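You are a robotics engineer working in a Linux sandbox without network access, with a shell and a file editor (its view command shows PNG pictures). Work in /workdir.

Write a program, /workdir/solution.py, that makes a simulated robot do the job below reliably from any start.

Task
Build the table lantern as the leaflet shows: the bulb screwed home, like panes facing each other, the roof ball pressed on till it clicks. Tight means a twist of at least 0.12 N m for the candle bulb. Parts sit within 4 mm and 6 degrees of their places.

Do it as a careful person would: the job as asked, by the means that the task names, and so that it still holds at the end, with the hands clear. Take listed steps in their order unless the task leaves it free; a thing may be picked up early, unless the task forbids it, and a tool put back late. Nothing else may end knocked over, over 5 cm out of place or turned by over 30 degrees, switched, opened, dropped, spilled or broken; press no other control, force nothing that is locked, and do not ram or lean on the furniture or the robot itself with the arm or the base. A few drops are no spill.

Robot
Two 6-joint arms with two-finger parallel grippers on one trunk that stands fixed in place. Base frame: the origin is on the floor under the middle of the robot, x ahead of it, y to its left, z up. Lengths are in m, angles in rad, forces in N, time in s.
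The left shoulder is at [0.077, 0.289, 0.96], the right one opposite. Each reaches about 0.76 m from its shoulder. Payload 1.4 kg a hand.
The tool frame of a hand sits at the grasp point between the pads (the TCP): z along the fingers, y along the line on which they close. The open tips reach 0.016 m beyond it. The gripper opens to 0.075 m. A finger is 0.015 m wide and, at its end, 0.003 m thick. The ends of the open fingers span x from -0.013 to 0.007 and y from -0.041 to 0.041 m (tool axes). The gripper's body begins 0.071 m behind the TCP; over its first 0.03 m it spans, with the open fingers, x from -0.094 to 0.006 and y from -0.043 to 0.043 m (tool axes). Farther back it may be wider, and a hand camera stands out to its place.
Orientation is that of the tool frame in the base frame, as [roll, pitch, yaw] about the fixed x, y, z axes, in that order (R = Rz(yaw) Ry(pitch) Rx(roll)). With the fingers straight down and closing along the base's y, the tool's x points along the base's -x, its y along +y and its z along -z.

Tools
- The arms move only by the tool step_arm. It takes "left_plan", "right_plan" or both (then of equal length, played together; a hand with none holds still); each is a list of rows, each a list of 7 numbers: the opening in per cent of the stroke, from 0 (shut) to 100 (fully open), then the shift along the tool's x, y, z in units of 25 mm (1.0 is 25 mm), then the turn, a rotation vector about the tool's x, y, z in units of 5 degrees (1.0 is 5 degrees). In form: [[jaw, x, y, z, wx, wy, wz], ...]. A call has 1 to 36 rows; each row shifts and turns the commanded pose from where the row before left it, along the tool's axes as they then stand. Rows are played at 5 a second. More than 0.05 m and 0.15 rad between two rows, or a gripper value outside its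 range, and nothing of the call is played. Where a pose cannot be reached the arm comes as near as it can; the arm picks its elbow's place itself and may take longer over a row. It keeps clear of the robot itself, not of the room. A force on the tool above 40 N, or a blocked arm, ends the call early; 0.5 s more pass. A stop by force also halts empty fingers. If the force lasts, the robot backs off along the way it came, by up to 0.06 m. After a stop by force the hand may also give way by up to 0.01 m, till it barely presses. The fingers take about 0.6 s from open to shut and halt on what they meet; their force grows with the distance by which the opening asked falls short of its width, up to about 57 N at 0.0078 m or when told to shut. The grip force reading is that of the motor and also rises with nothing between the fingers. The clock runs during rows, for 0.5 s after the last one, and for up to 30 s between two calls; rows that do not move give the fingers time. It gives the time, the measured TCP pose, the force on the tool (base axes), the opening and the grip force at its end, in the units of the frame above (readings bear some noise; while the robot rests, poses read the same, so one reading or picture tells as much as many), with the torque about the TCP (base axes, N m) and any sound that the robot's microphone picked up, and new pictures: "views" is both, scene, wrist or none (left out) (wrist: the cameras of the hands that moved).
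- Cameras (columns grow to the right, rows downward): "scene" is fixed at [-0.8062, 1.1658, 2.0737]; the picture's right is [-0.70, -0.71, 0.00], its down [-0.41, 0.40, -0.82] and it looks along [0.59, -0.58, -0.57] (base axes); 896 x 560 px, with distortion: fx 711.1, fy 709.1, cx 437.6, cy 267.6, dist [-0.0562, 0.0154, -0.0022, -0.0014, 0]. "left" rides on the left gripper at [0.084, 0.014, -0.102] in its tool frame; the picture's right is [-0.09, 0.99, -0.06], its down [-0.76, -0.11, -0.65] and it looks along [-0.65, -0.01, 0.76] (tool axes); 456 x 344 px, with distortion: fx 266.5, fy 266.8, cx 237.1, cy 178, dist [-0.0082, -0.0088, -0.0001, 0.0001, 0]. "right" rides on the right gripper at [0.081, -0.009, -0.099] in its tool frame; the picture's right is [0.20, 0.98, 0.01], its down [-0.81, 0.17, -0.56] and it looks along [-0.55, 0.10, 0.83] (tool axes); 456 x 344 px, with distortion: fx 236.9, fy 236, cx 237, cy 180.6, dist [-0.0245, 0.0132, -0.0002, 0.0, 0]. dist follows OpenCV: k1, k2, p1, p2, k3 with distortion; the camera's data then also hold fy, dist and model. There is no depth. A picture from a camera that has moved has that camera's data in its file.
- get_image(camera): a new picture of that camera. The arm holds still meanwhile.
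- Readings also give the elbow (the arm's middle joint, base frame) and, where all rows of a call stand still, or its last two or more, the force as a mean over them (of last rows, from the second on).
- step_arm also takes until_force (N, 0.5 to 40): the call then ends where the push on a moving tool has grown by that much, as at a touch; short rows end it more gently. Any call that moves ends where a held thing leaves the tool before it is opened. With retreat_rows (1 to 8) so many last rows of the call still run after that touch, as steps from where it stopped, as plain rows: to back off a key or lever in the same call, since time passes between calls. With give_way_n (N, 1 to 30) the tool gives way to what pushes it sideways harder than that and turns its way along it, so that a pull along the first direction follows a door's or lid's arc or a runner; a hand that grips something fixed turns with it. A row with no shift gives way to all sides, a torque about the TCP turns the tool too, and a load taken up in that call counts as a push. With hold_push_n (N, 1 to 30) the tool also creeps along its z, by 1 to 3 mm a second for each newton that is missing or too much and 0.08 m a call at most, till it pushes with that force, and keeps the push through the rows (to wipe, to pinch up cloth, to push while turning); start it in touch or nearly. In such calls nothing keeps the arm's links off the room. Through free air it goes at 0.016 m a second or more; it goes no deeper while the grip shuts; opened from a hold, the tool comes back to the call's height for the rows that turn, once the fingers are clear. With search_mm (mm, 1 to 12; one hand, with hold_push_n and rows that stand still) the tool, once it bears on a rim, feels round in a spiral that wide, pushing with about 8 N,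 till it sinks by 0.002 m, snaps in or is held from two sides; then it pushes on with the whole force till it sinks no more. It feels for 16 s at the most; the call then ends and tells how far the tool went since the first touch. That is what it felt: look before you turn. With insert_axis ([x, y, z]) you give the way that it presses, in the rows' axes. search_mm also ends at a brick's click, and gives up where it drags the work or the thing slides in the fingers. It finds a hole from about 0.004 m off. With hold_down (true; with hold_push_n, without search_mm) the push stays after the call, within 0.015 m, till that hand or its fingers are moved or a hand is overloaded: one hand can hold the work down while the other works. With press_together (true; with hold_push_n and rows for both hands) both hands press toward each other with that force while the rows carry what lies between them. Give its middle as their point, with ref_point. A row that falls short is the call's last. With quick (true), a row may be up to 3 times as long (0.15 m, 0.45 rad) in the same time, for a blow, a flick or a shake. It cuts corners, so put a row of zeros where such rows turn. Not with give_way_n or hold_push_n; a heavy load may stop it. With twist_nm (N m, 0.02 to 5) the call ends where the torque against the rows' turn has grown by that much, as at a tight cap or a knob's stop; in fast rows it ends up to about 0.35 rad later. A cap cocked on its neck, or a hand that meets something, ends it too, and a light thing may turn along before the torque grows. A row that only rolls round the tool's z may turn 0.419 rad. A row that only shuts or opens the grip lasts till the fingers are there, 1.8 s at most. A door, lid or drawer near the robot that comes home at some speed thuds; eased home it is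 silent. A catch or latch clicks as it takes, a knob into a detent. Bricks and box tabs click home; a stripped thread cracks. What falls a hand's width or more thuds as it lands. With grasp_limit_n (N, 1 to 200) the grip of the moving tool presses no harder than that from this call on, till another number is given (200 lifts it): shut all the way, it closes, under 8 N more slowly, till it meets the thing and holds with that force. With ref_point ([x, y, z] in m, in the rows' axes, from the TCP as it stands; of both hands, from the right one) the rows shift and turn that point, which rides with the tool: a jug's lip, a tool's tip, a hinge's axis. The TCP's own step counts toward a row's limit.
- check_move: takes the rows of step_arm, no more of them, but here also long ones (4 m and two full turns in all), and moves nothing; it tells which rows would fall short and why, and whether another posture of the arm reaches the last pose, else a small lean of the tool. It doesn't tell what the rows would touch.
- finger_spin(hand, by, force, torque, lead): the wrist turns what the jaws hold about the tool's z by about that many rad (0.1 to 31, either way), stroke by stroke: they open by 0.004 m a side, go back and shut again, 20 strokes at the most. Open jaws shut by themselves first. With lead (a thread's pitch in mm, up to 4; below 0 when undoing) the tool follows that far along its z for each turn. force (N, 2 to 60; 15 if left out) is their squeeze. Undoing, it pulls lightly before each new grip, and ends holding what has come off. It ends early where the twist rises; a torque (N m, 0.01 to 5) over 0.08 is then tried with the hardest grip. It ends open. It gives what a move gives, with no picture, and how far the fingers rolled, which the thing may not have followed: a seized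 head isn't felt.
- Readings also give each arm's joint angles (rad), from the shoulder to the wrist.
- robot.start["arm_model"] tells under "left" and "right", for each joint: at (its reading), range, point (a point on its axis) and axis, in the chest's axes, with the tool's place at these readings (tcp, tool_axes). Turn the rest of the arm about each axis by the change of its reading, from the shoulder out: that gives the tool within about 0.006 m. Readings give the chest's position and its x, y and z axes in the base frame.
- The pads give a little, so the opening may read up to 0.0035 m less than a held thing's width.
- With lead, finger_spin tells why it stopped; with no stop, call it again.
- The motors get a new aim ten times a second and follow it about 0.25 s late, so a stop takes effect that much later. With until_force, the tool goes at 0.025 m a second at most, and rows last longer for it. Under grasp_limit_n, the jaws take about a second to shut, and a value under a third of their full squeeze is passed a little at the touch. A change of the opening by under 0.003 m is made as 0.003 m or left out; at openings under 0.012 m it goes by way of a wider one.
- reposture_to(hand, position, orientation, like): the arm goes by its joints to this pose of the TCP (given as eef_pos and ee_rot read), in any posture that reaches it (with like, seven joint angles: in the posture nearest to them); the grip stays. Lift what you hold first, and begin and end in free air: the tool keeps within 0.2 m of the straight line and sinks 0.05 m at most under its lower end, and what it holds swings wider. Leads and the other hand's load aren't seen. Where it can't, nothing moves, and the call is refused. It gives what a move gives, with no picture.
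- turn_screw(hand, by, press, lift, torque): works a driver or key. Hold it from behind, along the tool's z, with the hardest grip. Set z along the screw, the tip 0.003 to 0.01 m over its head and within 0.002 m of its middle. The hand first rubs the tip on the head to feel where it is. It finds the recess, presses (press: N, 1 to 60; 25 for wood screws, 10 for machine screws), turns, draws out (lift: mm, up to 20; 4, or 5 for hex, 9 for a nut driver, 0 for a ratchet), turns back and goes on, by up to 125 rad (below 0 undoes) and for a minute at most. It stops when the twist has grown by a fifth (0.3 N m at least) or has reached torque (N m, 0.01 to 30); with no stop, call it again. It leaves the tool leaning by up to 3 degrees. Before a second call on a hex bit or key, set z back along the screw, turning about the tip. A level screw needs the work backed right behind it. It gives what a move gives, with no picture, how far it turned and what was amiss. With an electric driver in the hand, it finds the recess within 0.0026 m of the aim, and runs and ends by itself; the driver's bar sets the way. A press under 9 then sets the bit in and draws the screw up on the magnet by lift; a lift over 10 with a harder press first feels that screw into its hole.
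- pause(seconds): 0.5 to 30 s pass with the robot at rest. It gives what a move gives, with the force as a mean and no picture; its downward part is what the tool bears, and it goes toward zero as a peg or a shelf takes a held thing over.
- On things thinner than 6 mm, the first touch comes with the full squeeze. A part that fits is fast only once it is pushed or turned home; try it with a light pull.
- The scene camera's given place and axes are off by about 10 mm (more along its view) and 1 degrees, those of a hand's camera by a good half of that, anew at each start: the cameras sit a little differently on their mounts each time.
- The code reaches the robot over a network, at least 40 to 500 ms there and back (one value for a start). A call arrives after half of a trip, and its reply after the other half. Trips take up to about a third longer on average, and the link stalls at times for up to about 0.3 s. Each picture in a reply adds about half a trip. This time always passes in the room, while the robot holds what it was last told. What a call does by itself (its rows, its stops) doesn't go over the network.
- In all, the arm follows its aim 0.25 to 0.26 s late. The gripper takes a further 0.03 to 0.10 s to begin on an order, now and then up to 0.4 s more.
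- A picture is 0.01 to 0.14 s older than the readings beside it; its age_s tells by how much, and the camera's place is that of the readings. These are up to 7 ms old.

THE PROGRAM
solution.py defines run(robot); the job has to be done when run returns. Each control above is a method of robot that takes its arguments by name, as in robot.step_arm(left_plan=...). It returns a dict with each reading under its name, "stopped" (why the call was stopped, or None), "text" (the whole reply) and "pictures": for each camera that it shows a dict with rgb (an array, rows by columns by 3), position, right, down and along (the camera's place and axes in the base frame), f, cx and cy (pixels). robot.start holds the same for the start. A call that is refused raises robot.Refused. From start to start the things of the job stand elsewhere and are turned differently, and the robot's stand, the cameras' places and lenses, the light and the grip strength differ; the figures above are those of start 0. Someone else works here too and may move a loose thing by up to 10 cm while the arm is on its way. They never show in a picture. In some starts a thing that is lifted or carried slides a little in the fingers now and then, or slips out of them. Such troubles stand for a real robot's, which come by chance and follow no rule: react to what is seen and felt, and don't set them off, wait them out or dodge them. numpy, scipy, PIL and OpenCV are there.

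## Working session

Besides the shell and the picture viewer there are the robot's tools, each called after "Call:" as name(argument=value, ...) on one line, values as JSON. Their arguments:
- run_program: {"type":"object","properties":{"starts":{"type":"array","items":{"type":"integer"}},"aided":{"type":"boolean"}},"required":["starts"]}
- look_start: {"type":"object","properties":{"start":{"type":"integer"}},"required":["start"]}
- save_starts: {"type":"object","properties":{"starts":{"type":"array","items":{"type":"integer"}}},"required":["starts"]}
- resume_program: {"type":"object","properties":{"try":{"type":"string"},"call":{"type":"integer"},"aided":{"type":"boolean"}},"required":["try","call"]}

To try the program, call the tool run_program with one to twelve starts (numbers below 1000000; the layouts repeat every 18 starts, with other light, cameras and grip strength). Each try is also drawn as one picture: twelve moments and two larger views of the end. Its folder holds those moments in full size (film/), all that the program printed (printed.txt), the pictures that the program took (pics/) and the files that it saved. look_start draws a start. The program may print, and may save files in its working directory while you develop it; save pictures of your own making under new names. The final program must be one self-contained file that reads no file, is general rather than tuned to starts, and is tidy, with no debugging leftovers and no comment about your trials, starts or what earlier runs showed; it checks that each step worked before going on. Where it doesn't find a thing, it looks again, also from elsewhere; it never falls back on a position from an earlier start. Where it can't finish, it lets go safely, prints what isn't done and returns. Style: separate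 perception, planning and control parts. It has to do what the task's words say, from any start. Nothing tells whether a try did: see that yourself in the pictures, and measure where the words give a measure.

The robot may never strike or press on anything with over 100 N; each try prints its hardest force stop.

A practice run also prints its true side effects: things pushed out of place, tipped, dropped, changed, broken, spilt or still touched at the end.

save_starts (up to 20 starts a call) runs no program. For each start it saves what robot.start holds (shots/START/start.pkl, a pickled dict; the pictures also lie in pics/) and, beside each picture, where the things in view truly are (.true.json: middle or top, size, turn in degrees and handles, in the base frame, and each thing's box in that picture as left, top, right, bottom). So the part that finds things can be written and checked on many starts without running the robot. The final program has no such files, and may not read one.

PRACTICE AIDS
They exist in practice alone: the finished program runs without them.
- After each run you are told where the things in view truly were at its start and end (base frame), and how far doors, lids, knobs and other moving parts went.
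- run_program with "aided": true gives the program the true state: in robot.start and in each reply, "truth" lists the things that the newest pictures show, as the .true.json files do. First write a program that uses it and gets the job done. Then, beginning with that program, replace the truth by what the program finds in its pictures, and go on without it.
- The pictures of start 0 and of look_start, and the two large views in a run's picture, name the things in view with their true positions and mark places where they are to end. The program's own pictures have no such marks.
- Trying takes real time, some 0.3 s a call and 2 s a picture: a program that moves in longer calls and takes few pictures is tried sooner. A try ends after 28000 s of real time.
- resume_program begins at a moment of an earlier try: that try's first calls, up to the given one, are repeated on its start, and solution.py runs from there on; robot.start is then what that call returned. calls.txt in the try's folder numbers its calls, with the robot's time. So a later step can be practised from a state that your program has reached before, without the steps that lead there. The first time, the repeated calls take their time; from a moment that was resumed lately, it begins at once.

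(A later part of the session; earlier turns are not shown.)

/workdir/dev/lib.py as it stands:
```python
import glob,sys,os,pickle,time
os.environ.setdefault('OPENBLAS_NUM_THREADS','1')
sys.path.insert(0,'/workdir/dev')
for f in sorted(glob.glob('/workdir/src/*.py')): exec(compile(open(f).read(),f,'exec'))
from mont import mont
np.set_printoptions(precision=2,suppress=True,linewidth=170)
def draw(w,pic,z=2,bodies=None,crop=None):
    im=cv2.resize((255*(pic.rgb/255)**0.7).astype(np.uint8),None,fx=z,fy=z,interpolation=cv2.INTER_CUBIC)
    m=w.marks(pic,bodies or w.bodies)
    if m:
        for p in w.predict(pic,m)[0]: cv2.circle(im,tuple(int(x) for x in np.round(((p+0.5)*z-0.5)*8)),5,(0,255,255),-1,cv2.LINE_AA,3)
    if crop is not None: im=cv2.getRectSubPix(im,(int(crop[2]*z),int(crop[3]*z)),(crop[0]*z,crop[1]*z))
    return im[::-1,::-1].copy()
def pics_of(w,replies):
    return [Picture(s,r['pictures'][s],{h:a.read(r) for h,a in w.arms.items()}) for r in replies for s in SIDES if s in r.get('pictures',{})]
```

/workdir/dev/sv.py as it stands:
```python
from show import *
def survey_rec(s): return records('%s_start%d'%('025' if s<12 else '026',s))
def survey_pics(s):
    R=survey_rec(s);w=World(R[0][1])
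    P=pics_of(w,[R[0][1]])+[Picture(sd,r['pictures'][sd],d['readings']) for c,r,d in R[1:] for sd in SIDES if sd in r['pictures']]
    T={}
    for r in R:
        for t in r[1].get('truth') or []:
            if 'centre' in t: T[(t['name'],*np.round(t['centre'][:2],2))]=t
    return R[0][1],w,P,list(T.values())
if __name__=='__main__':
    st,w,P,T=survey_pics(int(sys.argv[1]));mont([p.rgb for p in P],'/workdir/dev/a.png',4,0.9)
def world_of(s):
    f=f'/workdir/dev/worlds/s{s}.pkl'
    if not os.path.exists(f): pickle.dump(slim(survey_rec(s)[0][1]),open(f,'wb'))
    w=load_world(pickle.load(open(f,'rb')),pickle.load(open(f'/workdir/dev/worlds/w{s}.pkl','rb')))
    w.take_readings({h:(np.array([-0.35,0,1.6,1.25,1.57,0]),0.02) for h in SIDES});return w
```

```bash
cd /workdir; cat src/30_planning.py
```

```text
# ==================================================================================================
# Planning
# ==================================================================================================

STROKE = 0.075
SHUT = 0.004            # the opening at which empty jaws travel
JAW_GAP = 0.018         # how much wider than a part the jaws open
LIFT = 0.012            # how far a part is lifted clear of its seat
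HOVER = 0.018           # how far above its seat's mouth a part is lined up
SLOT_PLAY = 4 * DEG     # how far a part may lean while it is drawn out
STEEP = 25 * DEG        # the greatest tilt at which the hand presses a part home
BULB_GRIP_DEPTH = 0.04
REGRASP_COST = 3.0
SHELF_FRONT = 0.16      # the front edge of the shelf on which the arms stand
MARGINS = np.array([1.5, 4, 8, 14, 24]) * MM
HAND_POINTS = np.r_[SHAPES["hand"].surface(13), SHAPES["camera mount"].surface(11)] * MM
FINGER_POINTS = SHAPES["finger+"].surface(6) * MM
LINK_POINTS = {2: Shape().block((0, 270), (-35, 35), (20, 95)).surface(45) * MM,
               3: Shape().block((-35, 115), (-42, 42), (-40, 100)).surface(35) * MM}


def hand_points(*widths):
    fingers = [(FINGER_POINTS + (0, width / 2, 0)) * (1, sign, 1)
               for width in widths for sign in (1, -1)]
    return np.concatenate([HAND_POINTS] + fingers)


def arm_points(arm, joints, tool_points):
    frames = arm.kinematics.frames(joints)
    return np.concatenate([apply(frames[-1], tool_points)]
                          + [apply(frames[i], points) for i, points in LINK_POINTS.items()], -2)


class Relief:
    """A height map of the bench. Beyond the surveyed ground it rises, as anything may stand there."""

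    CELL, ORIGIN, SHAPE = 2 * MM, np.array([-0.2, -0.9]), (600, 900)

    def __init__(self, world, ignore=()):
        self.x, self.y = np.indices(self.SHAPE) * self.CELL + self.ORIGIN[:, None, None]
        self.table = world.table_height(self.x, self.y)
        self.heights = self.table + 0.17
        if len(world.ground):
            self.ground = self.cover(world.ground)
            near = self.cover(np.r_[world.ground, [(-0.2, -0.6), (-0.2, 0.6), (0.2, -0.5), (0.2, 0.5)]])
            self.heights = (self.table + np.clip(1.3 * (self.distance_from(self.ground) - 0.04), 0, 0.1)
                            + np.clip(1.3 * (self.distance_from(near) - 0.1), 0, 0.17))
        for body in world.bodies:
            if world.table in body.chain() and not set(body.chain()) & set(ignore):
                self.draw(body.shape, world.pose(body), world.unit_of(body))
        self.levels = None

    def cells(self, points):
        cells = np.round((points[..., :2] - self.ORIGIN) / self.CELL).astype(np.int32)
        return np.clip(cells, 0, np.array(self.SHAPE, np.int32) - 1)

    def cover(self, points):
        hull = cv2.convexHull(self.cells(points)[:, ::-1].copy())
        return cv2.fillConvexPoly(np.zeros(self.SHAPE, np.uint8), hull, 1)

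    def distance_from(self, area):
        return cv2.distanceTransform(np.uint8(area == 0), cv2.DIST_L2, 3) * self.CELL

    def footing(self, points):
        """For each set of points, the gap to the nearest thing and the overhang over the known ground."""
        cells = self.cells(points) @ (self.SHAPE[1], 1)
        gaps = self.distance_from((self.heights > self.table + 3 * MM) | (self.x < SHELF_FRONT + 0.02))
        overhangs = self.distance_from(self.ground) - self.distance_from(1 - self.ground)
        return gaps.ravel()[cells].min(-1), overhangs.ravel()[cells].max(-1)

    def draw(self, shape, pose, size):
        for corners, planes in zip(shape.corners, shape.solids):
            points = apply(pose, corners * size)
            under = np.nonzero(self.cover(points))
            normals = planes[:, :3] @ pose[:3, :3].T
            offsets = planes[:, 3] * size - normals @ pose[:3, 3]
            roofs = normals[:, 2] > 0.3
            tops = -(np.c_[self.x[under], self.y[under]] @ normals[roofs, :2].T + offsets[roofs])
            tops = np.minimum((tops / normals[roofs, 2]).min(1), points[:, 2].max())
            self.heights[under] = np.maximum(self.heights[under], tops)
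        self.levels = None
        return self

    def clearance(self, points):
        """For each set of points, the largest of the margins that all of them keep."""
        if self.levels is None:
            self.levels = []
            for margin in MARGINS:
                grown = cv2.dilate(self.heights.astype(np.float32), disc(int(margin / self.CELL + 0.3)))
                self.levels.append(grown.ravel() + margin)
        cells = self.cells(points) @ (self.SHAPE[1], 1)
        return np.max([margin * (points[..., 2] > level[cells]).all(-1)
                       for margin, level in zip(MARGINS, self.levels)], 0)


class Space:
    """Where one arm may go, with the other arm standing where it is or sinking from there."""

    def __init__(self, world, side, ignore=(), alone=False, sinking=0.0, opening=SHUT):
        self.arm, self.relief, held = world.arms[side], Relief(world, ignore), world.held_by(side)
        self.opening = self.arm.width if held else opening
        self.points = self.tool_points(world, self.arm, self.opening)
        self.tray = held.local if held and len(world.family(held)) > 1 else None     # has to stay level
        other = world.arms[other_side(side)]
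        points = arm_points(other, other.true_joints(), self.tool_points(world, other, other.width))
        swept = points - np.arange(0, sinking + 0.02, 0.03)[:, None, None] * UP
        self.other = None if alone else cKDTree(swept.reshape(-1, 3))

    @staticmethod
    def tool_points(world, arm, opening):
        to_tool = invert(world.pose(arm.hand))
        load = [apply(to_tool @ world.pose(body), body.shape.surface(8) * world.scale)
                for body in world.family(arm.hand) if body.in_kit]
        return np.concatenate([hand_points(*{arm.width, opening})] + load)

    def gaps(self, joints, tool_points=None):
        """For each posture the gaps to the bench, the other arm, the robot's body and the joint limits."""
        joints = np.nan_to_num(joints, nan=9)
        tool_points = self.points if tool_points is None else tool_points
        points = arm_points(self.arm, joints, tool_points)
        x, y, z = points[:, :len(tool_points):4].T
        shelf = np.max([x - SHELF_FRONT, abs(y) - 0.41, abs(z - 0.83) - 0.04], 0) - 5 * MM
        trunk = np.maximum(x - 0.1, abs(y) - 0.12)
        base = np.hypot(x - self.arm.kinematics.base[0], y - self.arm.kinematics.base[1]) - 0.075
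        robot = np.min([shelf, trunk, base], axis=(0, 1))
        other = self.other.query(points[:, ::9], distance_upper_bound=0.08)[0].min(1) - 0.04 if self.other else robot
        room = self.arm.room(joints)
        if self.tray is not None:
            room = np.minimum(room, 11 * DEG - lean_of(self.arm.kinematics.forward(joints) @ self.tray))
        gaps = np.c_[self.relief.clearance(points), other, robot, room]
        return np.minimum(gaps, 0.03)

    def clearance(self, joints, tool_points=None):
        return self.gaps(joints, tool_points).min(1)

    def route(self, start, goal):
        """Joint waypoints of a free way; near its two ends it may be as tight as they are."""
        ends = np.array([start, goal])
        tightness = self.gaps(ends)
        if tightness[1].min() <= 0 and self.clearance(ends[1:], hand_points(self.opening)) <= 0:
            raise Setback("the %s arm cannot get to its goal" % self.arm.side)

        def free(a, b):
            way = np.linspace(a, b, int(joint_distance(a, b) / 0.01) + 3)[1:]
            away = joint_distance(way[:, None], ends)[..., None] - slack
            needed = np.min(np.minimum(tightness, 0.6 * tightness) + 0.2 * away, 1)
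            return (self.gaps(way) >= np.minimum(needed, margin)).all()

        for margin, slack, effort in ((0.02, 0, 100), (0.02, 0.01, 300), (0.012, 0.02, 500),
                                      (0.007, 0.03, 1500), (0.0015, 0.05, 1500)):
            way = (next((arch for arch in self.arches(ends) if all(map(free, arch, arch[1:]))), None)
                   or self.explore(start, goal, free, effort))
            if way:
                break
        else:
            raise Setback("there is no free way for the %s arm" % self.arm.side)
        waypoints = [start]
        while len(way) > 1:
            way = way[next((i for i in range(len(way) - 1, 1, -1) if free(way[0], way[i])), 1):]
            waypoints.append(way[0])
        return waypoints

    def arches(self, ends):
        """The direct way, then ever higher ones that rise straight up from one end and drop to the other."""
        yield list(ends)
        tools = self.arm.kinematics.forward(ends)
        heights = tools[:, 2, 3]
        for level in np.arange(heights.min() + 0.025, heights.max() + 0.22, 0.025):
            raised = shift(z=np.maximum(level - heights, 0)) @ tools
            over = self.arm.kinematics.inverse(eased(self.arm, raised, raised, 36 * DEG))
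            if (self.arm.room(over) > 0).all() and abs(over - ends).max() < 1.5:
                yield [ends[0], *over, ends[1]]

    def explore(self, start, goal, free, effort):
        """Grows a random tree from either end till they meet, by long strides and by nudges of the tool."""
        random, kinematics = np.random.default_rng(0), self.arm.kinematics
        trees = [[[start]], [[goal]]]
        for count in range(effort):
            tree, other = trees[count % 2], trees[1 - count % 2]
            if count % 4 < 2:
                width = min(0.12 + count / 300, 0.9)
                aim = (start + (goal - start) * random.random()
                       + width * (random.normal(size=6) - (0, 1, 0.3, 0, 0, 0)))
                branch = min(tree, key=lambda way: joint_distance(way[-1], aim))
                stride = min(1, random.uniform(0.03, 0.25) / joint_distance(branch[-1], aim))
                step = branch[-1] + (aim - branch[-1]) * stride
            else:
                branch = tree[int(len(tree) * random.random() ** 0.5)]
                tool = kinematics.forward(branch[-1]) @ from_vector(random.normal(size=6) * spread(0, 0, 4, 8))
                step = kinematics.inverse(shift(*random.normal((0, 0, 0.03), (0.02, 0.02, 0.04))) @ tool)
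            if self.arm.room(step) > 0 and free(branch[-1], step):
                tree.append(branch + [step])
                rest = min(other, key=lambda way: joint_distance(way[-1], step))
                if free(step, rest[-1]):
                    return (tree[-1] + rest[::-1])[::-1 if count % 2 else 1]
        return None


def joint_distance(a, b):
    """Roughly how far the hand travels between two postures, in m."""
    return norm((a - b) * (0.5, 0.5, 0.4, 0.3, 0.25, 0.15), axis=-1)


Grasp = namedtuple("Grasp", "pose width depth cost")
Seat = namedtuple("Seat", "parent local depth cost")
Transfer = namedtuple("Transfer", "cost side grasp seat")


def grasp_table(kind, scale):
    """Tool poses in the part's axes (kit mm), with the width, the depth of the grasp and a cost."""
    squares, all_round = np.arange(4) * QUARTER, np.arange(24) * 15 * DEG
    if kind == "plinth":
        heading, tilt = grid(all_round, np.arange(0, 50, 10) * DEG)
        return shift(z=HOLDER_TOP - 7) @ attitude(heading, tilt), 30, 10, 0.5 * tilt
    if kind == "bulb":
        heading, tilt = grid(all_round, np.arange(-110, 120, 10) * DEG)
        poses = shift(z=BULB_WAIST) @ attitude(heading, tilt) @ shift(z=-6 * (abs(tilt) > 0.6))
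        return poses, 2 * BULB_RADIUS, 39, abs(tilt) + (tilt < -0.4)
    if kind == "post":
        z, heading, tilt = grid([124, 108], squares, np.arange(-112.5, 120, 7.5) * DEG)
        shallow = abs(tilt) > np.where(z > 112, 70, 50) * DEG
        cost = 2 * np.minimum(abs(tilt - 0.1), 1) ** 2 + abs(z - 112) / 60 + 0.7 * (abs(tilt) > STEEP) + shallow
        poses = shift(z=z) @ attitude(heading, tilt) @ shift(z=-13 * shallow * MM / scale)
        return poses, 2 * POST_HALF, POST_LENGTH - z, cost
    if kind == "pane":
        x, depth, heading, tilt = grid([-20, -10, 0, 10, 20], [14, 26, 38], [0, np.pi],
                                       np.arange(-45, 65, 7.5) * DEG)
        cost = 1.5 * (tilt - 0.2) ** 2 + (x / 25) ** 2 + abs(depth - 26) / 60
        return shift(x, 0, PANE_HEIGHT - depth) @ attitude(heading, tilt), 3, depth / np.cos(tilt), cost
    if kind == "frame":
        bar, along, flip, tilt = grid(squares, [-15, 0, 15], [-QUARTER, QUARTER], np.arange(-30, 50, 5) * DEG)
        z = (3 + 16 * np.cos(tilt) + 7 * abs(np.sin(tilt))) * MM / scale
        spot = turn("z", bar) @ shift((FRAME_HALF + FRAME_INNER) / 2, along, z)
        return spot @ attitude(flip, tilt), 28, 14, 2 * (tilt - 0.2) ** 2 + abs(along) / 50
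    if kind == "roof":
        heading, tilt = grid(squares, np.arange(-30, 65, 5) * DEG)
        return shift(z=VENT_TOP + 2) @ attitude(heading, tilt), 2 * VENT_HALF, 14, 2 * (tilt - 0.2) ** 2
    skew, ahead, heading, tilt = grid(np.array([0, 25, -25, 50, -50, 90]) * DEG, [6, 13], [0, np.pi],
                                      np.arange(-180, 180, 5) * DEG)
    endwise = skew > 1
    poses = (shift(z=BALL_MIDDLE - 4 * endwise) @ turn("x", skew) @ attitude(heading, tilt)
             @ shift(1.5, 0, -ahead * MM / scale))
    collar_in_jaws = poses[:, 2, 0] + 0.8 * poses[:, 2, 2] > -0.3       # then a skew would not last
    cost = np.where(endwise, 1, (4 + 4 * collar_in_jaws) * abs(skew)) + ahead / 15
    return poses, 2 * BALL_RADIUS + 8 * endwise, 8, cost


@functools.lru_cache(maxsize=None)
def grasps_on(kind, scale):
    """All grasps that leave a part clear of the gripper's body, as arrays and in m."""
    poses, *columns = grasp_table(kind, scale)
    poses[:, :3, 3] *= scale
    x, y, z = apply(invert(poses), SHAPES[kind].surface(12) * scale).T
    free = ~((z < -0.06) & (abs(x) < 0.115) & (abs(y) < 0.047)).any(0)
    width, depth, cost = (np.broadcast_to(column, free.shape)[free] for column in columns)
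    return Grasp(poses[free], width * scale, depth * scale, cost)


def pose_to_grasp(world, body, pivot=np.eye(4)):
    """A part's pose; one that only leans in its slot is taken as set upright about the pivot."""
    pose = world.pose(body)
    upright = turn("z", yaw_of(pose))
    return shift(*((pose - upright) @ pivot)[:3, 3]) @ upright if lean_of(pose) < 8 * DEG else pose


def eased(arm, tools, pivots, most):
    """Tool poses, leaned outward about the pivots as far as the wrist's range asks, up to most."""
    x, y, z = pivots[..., :3, 3].T
    hinge = shift(x, y, z) @ turn("z", np.arctan2(y - arm.kinematics.base[1], x - arm.kinematics.base[0]))
    notch = hinge @ turn("y", -most / 4) @ invert(hinge)
    for _ in range(4 if most else 0):
        tight = arm.room(arm.kinematics.inverse(tools)) < 0.08
        tools = np.where(tight[..., None, None], notch @ tools, tools)
    return tools


def standoff(arm, tools, depth):
    """Where the open hand is just clear of the part that it grasps at these tool poses."""
< truncated lines 281-290 >
...se(places[pairs[:, 0]] @ grasps.pose[pairs[:, 1]])) > least_room]
    for first in range(0, len(pairs), 400):
        place, grasp = pairs[first:first + 400].T
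        tools = places[place] @ grasps.pose[grasp]
        lift = shift(z=rises[place])
        joints = arm.kinematics.inverse(np.array([tools, standoff(arm, tools, grasps.depth[grasp]),
                                                  eased(arm, lift @ tools, lift @ places[place], play)]))
        room = np.where(np.ptp(joints, axis=0).max(-1) < 1.3, arm.room(joints).min(0), -1)
        able = room > least_room
        clearance = space.clearance(joints[0, able], points)
        clearance[clearance > 0] *= space.clearance(joints[1, able][clearance > 0], points) > 3 * MM
        cost[place[able], grasp[able]] = np.where(
            clearance > 0, 0.1 / np.clip(room[able], 0.05, 0.4) + 3 * MM / np.maximum(clearance, MM), np.inf)
    return cost


def ways_to_take(world, space, body, grasps):
    """Each grasp in the part's present axes, and the cost of taking the part up with it."""
    spins = ALL_ROUND if body.kind == "ball" else ALL_ROUND[:1]
    places = pose_to_grasp(world, body, grasps.pose.mean(0)) @ spins
    rises = np.full(len(places), body.depth * world.scale + LIFT)
    cost = access_cost(space, places, rises, grasps, play=SLOT_PLAY)
    return grasps._replace(pose=spins[cost.argmin(0)] @ grasps.pose, cost=grasps.cost + cost.min(0))


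def variety(poses, whim):
    """An arbitrary cost of up to whim for each pose, so that a new attempt differs from the last."""
    return whim * np.sin(poses[:, :3, 0] @ (3, 5, 7) * whim) ** 2


def harmless_drop(depth):
    """From how high above the bottom of a seat this deep a part may be let go."""
    return np.where(depth, np.clip(depth / 3, 3 * MM, 0.012), 0.012)


def plan_transfers(world, body, goals, rests=(), whim=0.0):
    """For each goal and rest, the best way to move a part there, with the cost of going on to a goal."""
    seats, holder = list(goals) + list(rests), world.holder(body)
    mouths = np.array([seat.depth for seat in seats]) * world.scale
    leeway = harmless_drop(mouths) * bool(holder)
    places = shift(z=leeway) @ np.reshape([world.pose_on(seat.parent, seat.local) for seat in seats], (-1, 4, 4))
    rises = mouths + HOVER - leeway
    grasps = grasps_on(body.kind, round(world.scale, 6))
    spaces = {side: Space(world, side, [body], alone=True) for side in SIDES}
    to_go = np.array([seat.cost for seat in seats], float)
    if rests:
        access = np.hstack([access_cost(space, places, rises, grasps, least_room=0.07) + grasps.cost / 2
                            for space in spaces.values()])
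        charges, to_go[len(goals):] = to_go[len(goals):] + REGRASP_COST, np.inf
        for _ in range(2):
            to_go[len(goals):] = charges + (access[len(goals):] + (access + to_go[:, None]).min(0)).min(1)
    options = []
    for side in [holder] if holder else SIDES:
        if holder:
            present = Grasp(invert(body.local), world.arms[side].width - 6 * MM, 0, 0)
            ways = Grasp(*(np.array([value], float) for value in present))
        else:
            ways = ways_to_take(world, spaces[side], body, grasps)
        cost = ways.cost + to_go[:, None] + variety(ways.pose, whim)
        cost += access_cost(spaces[side], places, rises, ways, np.isfinite(cost), least_room=0.015 if holder else 0.05)
        options.append([Transfer(row.min(), side, Grasp(*(column[row.argmin()] for column in ways)), seat)
                        for row, seat in zip(cost, seats)])
    return [cheapest(choices) for choices in zip(*options)]


def cheapest(options):
    return min(options, key=lambda option: option.cost, default=Transfer(np.inf, None, None, None))


def plan_transfer(world, body, goals, whim=0.0):
    """The next move that brings a part to one of the goals, by way of a rest if need be."""
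    plan = cheapest(plan_transfers(world, body, goals, whim=whim))
    if plan.cost > 2 * REGRASP_COST:
        plan = cheapest(plan_transfers(world, body, goals, rests_for(world, body), whim))
    if np.isinf(plan.cost):
        raise Setback("neither arm can bring the %s to its place" % body.kind)
    return plan


def plan_press(world, body, whim):
    """The arm and the grasp for pressing a seated part straight down."""
    options = []
    for side in SIDES:
        space = Space(world, side, [body], alone=True)
        ways = ways_to_take(world, space, body, grasps_on(body.kind, round(world.scale, 6)))
        cost = ways.cost + 10 * (np.pi - lean_of(ways.pose)) ** 2 + variety(ways.pose, whim / 2)
        options.append(Transfer(cost.min(), side, Grasp(*(column[cost.argmin()] for column in ways)), None))
    if np.isinf(cheapest(options).cost):
        raise Setback("neither arm can press the %s" % body.kind)
    return cheapest(options)


def plan_strokes(world, bulb, whim):
    """The arm for screwing the bulb in, and the headings at which each stroke begins and ends."""
    best, waist = (np.inf, None, None), shift(*world.pose_on(bulb, shift(z=BULB_WAIST))[:3, 3])
    for side, arm in world.arms.items():
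        out = waist[:3, 3] - arm.kinematics.base
        headings = np.arctan2(out[1], out[0]) + np.arange(110, -111, -10) * DEG
        grips, space = waist @ attitude(headings, 0), Space(world, side, [bulb], alone=True)
        around, above = (space.clearance(arm.kinematics.inverse(tools), hand_points(0.05))
                         for tools in (grips, standoff(arm, grips, BULB_GRIP_DEPTH)))
        for first, last in itertools.combinations(range(len(headings)), 2):
            span, gap = headings[first] - headings[last], min(*around[first:last + 1], above[first])
            cost = (2 / span + 6 * MM / max(gap, 1e-9) + norm(out[:2]) + 0.01 * abs(first + last - len(headings))
                    + whim * np.sin(whim * (headings[first] + (side == "left"))) ** 2)
            if span < 2.5 and gap > 0 and cost < best[0]:
                best = cost, side, headings[[first, last]]
    if not best[1]:
        raise Setback("neither arm can turn the bulb")
    return best[1:]


def free_seats(world, body, parent, poses, depth):
    """Those of the poses on a parent in which no other part of the kind sits."""
    taken = [other.local for other in world.all(body.kind, parent) if other is not body]
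    return [Seat(parent, pose, depth, 0.0) for pose in poses
            if all(distance_across(pose, other) > 15 for other in taken)]


def final_seats(world, body):
    """Where a part may go in the lantern; a pane only ever faces one of its own colour."""
    parent, poses, depth = ASSEMBLY[body.kind]
    parent = world.one(parent)
    for other in world.all("pane", parent) if body.kind == "pane" else ():
        if other is not body:
            opposite = norm((poses + other.local)[:, :2, 3], axis=1) < 15
            poses = poses[opposite == (other.colour == body.colour)]
    return free_seats(world, body, parent, poses, depth)


def next_part(world, bodies):
    """Shares the free seats out among like parts; gives the easiest part and its seat."""
    seats = final_seats(world, bodies[0])
    costs = np.array([[plan.cost for plan in plan_transfers(world, body, seats)] for body in bodies])
    rows, columns = linear_sum_assignment(np.minimum(costs, 3 * REGRASP_COST))
    best = np.argmin(costs[rows, columns])
    if np.isfinite(costs[rows[best], columns[best]]):
        return bodies[rows[best]], seats[columns[best]]
    return min(bodies, key=lambda body: arm_distances(world, world.pose(body)).min()), None


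def arm_distances(world, poses):
    return np.array([norm(poses[..., :2, 3] - arm.kinematics.base[:2], axis=-1) for arm in world.arms.values()])


def table_poses(world, body, relief, spacing=0.012):
    """Poses in which a thing lies on the known table and clear of all else, with the gap it keeps."""
    low, high = world.ground.min(0), world.ground.max(0)
    x, y, yaw = grid(np.arange(low[0], high[0], spacing), np.arange(low[1], high[1], spacing),
                     np.arange(0, 0.99, 1 / 12) * period_of(body.kind))
    poses = shift(x, y) @ turn("z", yaw) @ world.metric(ON_ITS_SIDE.get(body.kind, np.eye(4)))
    footprint = thinned(body.shape.surface(12) * (1, 1, 0), 12) * world.scale
    gaps, overhangs = relief.footing(apply(poses, footprint))
    fits = (gaps > 0.012) & (overhangs < (0.012 if body.kind != "ball" else -0.04))
    return poses[fits], gaps[fits]


def table_seats(world, body, poses, costs):
    """Seats on the table, in each of the ways round that look alike."""
    alike = QUARTER_TURNS if body.kind == "post" else turn("z", np.arange(0, 6.28, period_of(body.kind)))
    return [Seat(world.table, pose @ spin, 0, cost) for pose, cost in zip(poses, costs) for spin in alike]


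def spare_places(world, body, site=None):
    """A choice of roomy places on the table for a thing, clear of the site where one is given."""
    relief = Relief(world, [body])
    if site is not None:
        relief.draw(SHAPES["plinth"], world.pose_on(world.table, site), 1.15 * world.scale)
    poses, gaps = table_poses(world, body, relief)
    costs = 0.02 / np.minimum(gaps, 0.1) + 3 * abs(arm_distances(world, poses).min(0) - 0.38)
    rows = np.c_[poses[:, :2, 3] / 0.12, yaw_of(poses) / (30 * DEG), np.arange(len(poses))]
    chosen = thinned(rows[np.argsort(costs)], 1)[:132 if body.kind in ON_ITS_SIDE else 6, 3].astype(int)
    seats = table_seats(world, body, poses[chosen], costs[chosen])
    home = body.origin if world.holder(body) else body
    if body.kind == "ball" and home.parent is world.table and site is None:
        x, y, _ = apply(home.local, [UP * BALL_MIDDLE * world.scale])[0]
        seats += table_seats(world, body, shift(x, y) @ ALL_ROUND[::2] @ world.metric(ON_ITS_SIDE["ball"]), [0.6] * 12)
    return seats


def stays_in_reach(world, ball, poses):
    """At which of these poses on the table a hand can still take the ball once the lantern stands."""
    costs = []
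    for side in SIDES:
        space = Space(world, side, [body for body in world.bodies if body.kind in ASSEMBLY], alone=True)
        space.relief.draw(SHAPES["lantern"], world.pose(world.one("plinth")), world.scale)
        costs.append(access_cost(space, world.pose_on(world.table, np.reshape(poses, (-1, 4, 4))),
                                 np.full(len(poses), LIFT), grasps_on(ball.kind, round(world.scale, 6))))
    return np.min(costs, axis=(0, 2)) < 2.6


def rests_for(world, body):
    """Where a part can be put down to be taken anew."""
    home, seats = body.origin if world.holder(body) else body, []
    if body.kind == "pane":
        return [seat for flip in QUARTER_TURNS[::2]
                for seat in free_seats(world, body, world.one("pane rack"), PANE_SLOTS @ flip, SLOT_DEPTH)]
    if body.kind == "post":
        holes = {"plinth": ASSEMBLY["post"][1], "post rack": POST_SLOTS}
        seats = [seat for kind, poses in holes.items() for spin in QUARTER_TURNS
                 for seat in free_seats(world, body, world.one(kind), poses @ spin, PLINTH_TOP - POST_SEAT)]
    if body.kind == "bulb":
        seats = free_seats(world, body, world.one("post rack"), BULB_SLOT @ ALL_ROUND, RACK_TOP - BULB_SLOT[2, 3])
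    return seats if seats and home.parent is not world.table else seats + spare_places(world, body)


def plan_site(world, whim=0.0):
    """Where to build, so that both arms reach the lantern's top, and the things that lie there."""
    plinth = world.one("plinth")
    movable = {world.one(kind): cost for kind, cost in (("frame", 0.7), ("ball", 1.5), ("roof", 2.5))}
    poses, gaps = table_poses(world, plinth, Relief(world, [plinth, *movable]))
    if not len(poses):
        raise Setback("there is no room for the plinth")
    reaches = arm_distances(world, poses)
    glazier = arm_distances(world, world.pose(world.one("pane rack"))).argmin()
    x, y, _ = (poses[:, :3, 3] - world.arms[SIDES[glazier]].kinematics.base).T
    costs = (((reaches.min(0) - 0.37) / 0.06) ** 2 + (np.maximum(reaches.max(0) - 0.4, 0) / 0.12) ** 2
             + 2 * np.cos(2 * (yaw_of(poses) - np.arctan2(y, x))) ** 2 + 0.02 / gaps + variety(poses, whim))
    in_the_way = {}
    for body, cost in movable.items():
        footprint = thinned(apply(world.pose(body), body.shape.surface(12) * world.scale) * (1, 1, 0), 0.012)
        nearest = abs(apply(invert(poses), footprint)[..., :2]).max(2).min(1) - PLINTH_HALF * world.scale
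        in_the_way[body] = (nearest < (0.06 if body.kind == "ball" else 0.012)) | (body.parent is not world.table)
        costs += np.where(in_the_way[body], cost, 0.005 / np.maximum(nearest, 0.012))
        spare = table_poses(world, body, Relief(world, [body, plinth] if body.kind == "frame" else [body]))[0]
        corners = apply(spare[::len(spare) // 150 + 1], np.concatenate(body.shape.corners)[::2] * world.scale)
        for i in np.flatnonzero(in_the_way[body]):
            spots = to_local(poses[i], corners)[..., :2]
            if not (np.maximum(spots.min(1), -spots.max(1)) > PLINTH_HALF * world.scale + 0.024).any():
                costs[i] += 20
    best = costs.argmin()
    return poses[best], [body for body in movable if in_the_way[body][best] and body.parent is not plinth]


def plan_view(world, side, points, elevation=35 * DEG, unlike=(), near=0.2, sinking=0.0):
    """A free tool pose whose camera shows the points, from another side than the given eyes do."""
    arm, space, target = world.arms[side], Space(world, side, sinking=sinking), points.mean(0)
    heading, tilt, away, across = grid(np.arange(24) * 15 * DEG, np.arange(-10, 70, 10) * DEG,
                                       near * np.geomspace(0.9, 1.9, 8), [-0.35, 0, 0.35])
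    ray = unit(np.c_[np.full(len(across), -0.36), across, np.ones(len(across))])
    tools = shift(*target) @ attitude(heading, tilt) @ shift(
        *(-arm.camera.local[:3, 3] - ray * away[:, None]).T)
    joints = arm.kinematics.inverse(tools)
    eyes = (tools @ arm.camera.local)[:, :3, 3]
    sight = unit(eyes - target)
    cost = (1.5 * away / near + 1.5 * abs(np.arcsin(sight[:, 2]) - elevation) + 0.5 * abs(across)
            + 0.7 * joint_distance(joints, arm.true_joints()))
    for eye in unlike:
        cost += 1.2 * (unit(sight[:, :2]) @ unit((eye - target)[:2])) ** 2
    usable = np.flatnonzero(arm.room(joints) > 0.1)
    usable = usable[np.argsort(cost[usable])]
    best, best_cost = None, np.inf
    for chunk in np.array_split(usable, len(usable) // 100 + 1):
        for i in chunk[space.clearance(joints[chunk]) >= 0.014]:
            if cost[i] > best_cost:
                return best
            seen = world.unhidden(eyes[i], points, world.family(arm.hand) + [world.held_by(other_side(side))]).mean()
            if seen > 0.1 and cost[i] + 4 * (1 - seen) < best_cost:
                best, best_cost = tools[i], cost[i] + 4 * (1 - seen)
    return best
```

```bash
cd /workdir/dev; cat dry.py
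```

```text
"""offline dry run of the whole job on saved worlds: python dry.py [j4=deg] layouts..."""
from sv import *
import traceback
class Mock:
    class Refused(Exception): pass
    def __init__(s,w,start):
        s.start=start;s.k={h:w.arms[h].kinematics for h in SIDES};s.q={h:w.arms[h].joints.copy() for h in SIDES}
        s.T={h:s.k[h].forward(s.q[h]) for h in SIDES};s.w={h:0.004 for h in SIDES};s.t=0;s.expect=0.032;s.tw=0;s.calls=0
    def step_arm(s,**k):
        s.calls+=1
        for h in SIDES:
            for row in k.get(h+'_plan',[]):
                v=np.array(row[1:])*np.repeat([.025,5*DEG],3);assert norm(v[:3])<=.05 and norm(v[3:])<=.15,row
                s.T[h]=s.T[h]@from_vector(v);s.w[h]=row[0]*.00075 or s.expect;s.t+=.2
                a=s.k[h].inverse(s.T[h]);s.q[h]=np.clip(s.q[h],a-Drive.LAG,a+Drive.LAG)
        s.t+=1;s.tw+='twist_nm' in k
        r=dict(stopped='torque' if 'twist_nm' in k and s.tw>5 else None,text='heard: snap' if job.world.one('ball').seated and any(r[0]==0 for h in SIDES for r in k.get(h+'_plan',[])) else '',t=s.t)
        if r['stopped']: s.T={h:s.k[h].forward(s.q[h]) if h+'_plan' in k else s.T[h] for h in SIDES}
        for h in SIDES: r.update({h+'_joint angles':np.insert(s.q[h],2,0),h+'_eef_pos':s.k[h].forward(s.q[h])[:3,3],h+'_gripper_width':s.w[h],h+'_ft_force':[0,0,30],h+'_wrist_torque':[0,0,0]})
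        return r
OUT=[]
def tl(T): return round((np.pi-lean_of(T))/DEG)
def look(self,side,*f,**k): self.picture=None;M.t+=1;M.calls+=1;return []
Lookout.look=look;Drive.hoist=lambda s,side,g:s.glide(side,g,0.04);Lookout.survey=lambda s:None;Drive.bias=lambda s,side,j,push=0:s.drift[side]
def locate(*a): return True
def find(self,b,roughly_known=False): OUT.append('views%d'%len(self.close_ups(b,0.015,0.17)))
Lookout.examine=find
_grip=Handling.grip
def grip(self,b,side,g,*a):
    M.expect=g.width-MM;OUT.append('%s%s%d'%(b.kind[:2],side[0].upper(),tl(self.world.pose(b)@g.pose)));return _grip(self,b,side,g,*a)
Handling.grip=grip
def sits(self,b,seat,eyes):
    self.world.put(b,seat.parent,seat.local,np.zeros(6));OUT[-1]+='>'+seat.parent.kind[:2];return True
Handling.sits=sits
_watch=Handling.watch
def watch(self,*a):
    r=_watch(self,*a)
    OUT[-1]+='(%d)'%(100*norm(self.lookout.eye(a[0])-a[2][:3,3])) if r else '(BLIND)';return r
Handling.watch=watch
_route=Space.route
def route(self,a,b):
    try: return _route(self,a,b)
    except Setback: pickle.dump((dump_world(job.world),self.arm.side,a,b),open('fail_route.pkl','wb'));print('  gaps',self.gaps(np.array([a,b]))*1e3,vec(self.arm.kinematics.forward(b)) if np.isfinite(b).all() else None,b);raise
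Space.route=route
Job.ATTEMPTS=4
_pt=plan_transfer
def plan_transfer(w,b,*a):
    try: return _pt(w,b,*a)
    except Setback: pickle.dump(dump_world(w),open('fail_plan.pkl','wb'));raise
import lib;lib.plan_transfer=plan_transfer
def inspect(self,p):
    n=M.calls;_inspect(self,p);OUT.append('i%d'%(M.calls-n)) if M.calls>n else 0;p.grooves=np.array([0,0,9.,9])
_inspect=Lookout.inspect;Lookout.inspect=inspect
if os.environ.get('V'):
    _pv=plan_view
    def plan_view(w,side,pts,*a):
        T=_pv(w,side,pts,*a);e=(T@w.arms[side].camera.local)[:3,3]-pts.mean(0);o=w.pose(w.arms[other_side(side)].camera)[:3,3]-pts.mean(0)
        print(side,vec(T)[:3],tl(T),'dist %.2f elev %.0f az %.0f other az %.0f'%(norm(e),np.arcsin(unit(e)[2])/DEG,np.arctan2(e[1],e[0])/DEG,np.arctan2(o[1],o[0])/DEG),pts.mean(0),Space(w,side).gaps(w.arms[side].kinematics.inverse(T)[None])*1e3);return T
    import lib;lib.plan_view=plan_view
j4=None
for a in sys.argv[1:]:
    if '=' in a: j4=float(a[3:]);continue
    s=int(a);w=world_of(s);st=pickle.load(open(f'/workdir/dev/worlds/s{s}.pkl','rb'));t0=time.time()
    for b in w.bodies:
        b.depth=19 if b.parent and 'rack' in b.parent.kind else 0
    if j4 is not None:
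        for arm in w.arms.values(): arm.errors[0][3]=j4*DEG
    w.note_ground(w.one('ball'));M=Mock(w,st);job=Job(M);job.world.__dict__.update(w.__dict__);job.drive.aims={h:w.arms[h].joints for h in SIDES}
    OUT.clear()
    try: job.run()
    except Exception: traceback.print_exc()
    print(s,'%.0fs sim %d calls %d'%(time.time()-t0,M.t,M.calls),*OUT,flush=True)
```

```bash
cd /workdir/dev; sed -i 's/^Lookout.examine=find$/Lookout.examine=find;Lookout.examine_held=lambda s,b:None/' dry.py; (timeout 550 python dry.py 0 1 2 3 4 5 6 7 8 > /tmp/d1.txt 2>&1 &) ; timeout 550 python dry.py 9 10 11 12 13 14 15 16 17 > /tmp/d2.txt 2>&1; sleep 15; cat /tmp/d1.txt /tmp/d2.txt | cut -c1-120
```

```text
The lantern is built.
0 55s sim 1365 calls 462 frL25>pl plL1>ta frR35>ta buL30(29)>pl poL7(36)>pl poL7(36)>pl poL7(26)>pl poL7(23)>pl paR23(26
The lantern is built.
1 36s sim 1317 calls 437 frR25>pl plR1>ta frR15>ta buL1(33)>pl poL14(32)>pl poL7(36)>pl poL7(26)>pl poR15(29)>pl paR23(3
The lantern is built.
2 29s sim 1319 calls 440 frR25>pl plR20>ta frR30>ta buL10(29)>pl poL15(26)>pl poL15(36)>pl poR22(29)>pl poL22(29)>pl paR
The lantern is built.
3 39s sim 1362 calls 453 frR25>pl plR30>ta frR35>ta buL0(33)>pl i13 poL14(36)>pl poL14(33)>pl poL22(33)>pl poL15(33)>pl 
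The lantern is built.
4 30s sim 1300 calls 437 frR30>pl plR30>ta frR35>ta buL0(26)>pl poL7(36)>pl poL7(29)>pl poL7(26)>pl poL15(29)>pl paR23(2
The lantern is built.
5 63s sim 1489 calls 482 frR30>pl plR0>ta frR35>ta buR1(33)>pl i14 i14 poL15(36)>pl poL7(36)>pl poL7(26)>pl poR15(33)>pl
The lantern is built.
6 56s sim 1462 calls 485 frL30>pl plL0>ta frL30>ta buL1(32)>pl poL7(36)>pl poL7(36)>pl poL7(26)>pl poL15(29)>pl paR23(26
The lantern is built.
7 51s sim 1380 calls 450 frR25>pl plL19>ta frL15>ta buL10(33)>pl i14 poL15(36)>pl poL7(29)>pl poL7(29)>pl poL15(29)>pl p
The lantern is built.
8 42s sim 1348 calls 443 frR30>pl plR0>ta frR35>ta buR19(26)>pl poR7(26)>pl poR7(33)>pl poR7(29)>pl poR7(36)>pl paR30(26
The lantern is built.
9 48s sim 1464 calls 481 frL35>pl plR30>ta frR30>ta buL1(36)>pl i12 i15 poL22(29)>pl poL22(33)>pl poL37(29)>pl poL0 poL4
The lantern is built.
10 57s sim 1518 calls 500 frR30>pl plL30>ta frR35>ta buL1(29)>pl i13 poL15(29)>pl poL22(23)>pl poL30(29)>pl poL0 poL37(2
The lantern is built.
11 51s sim 1419 calls 481 frR25>pl plR20>ta frR30>ta buL10(29)>pl i14 poL22(33)>pl poL22(29)>pl poL22(29)>pl poL37(26)>p
The lantern is built.
12 54s sim 1589 calls 515 frR25>pl plR0>ta frR30>ta buL20(26)>pl i16 i11 i12 poR45(23)>pl poR7 poL45(33)>pl poR7 poR45(2
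The lantern is built.
13 77s sim 1490 calls 483 frR20>pl plR10>ta frR35>ta buL1(33)>pl i14 poL15(33)>pl poL15(36)>pl poL22(33)>pl poL15(33)>pl
The lantern is built.
14 59s sim 1405 calls 467 frR25>pl plL9>ta frR29>ta buL10(33)>pl poL14(33)>pl poL7(36)>pl poL7(26)>pl poL15(29)>pl paR15
The lantern is built.
15 37s sim 1340 calls 442 frR30>pl plR20>ta frR35>ta buL0(26)>pl poL15(33)>pl poL7(29)>pl poL7(26)>pl poL15(36)>pl paR30
The lantern is built.
16 35s sim 1366 calls 445 frR25>pl plR0>ta frR35>ta buL0(36)>pl poL15(32)>pl poL15(36)>pl poL15(29)>pl poR15(29)>pl paR2
The lantern is built.
17 30s sim 1384 calls 463 frL25>pl plL30>ta frL35>ta buL0(36)>pl i13 poL15(33)>pl poL22(26)>pl poL30(33)>pl poL0 poL52(B
```

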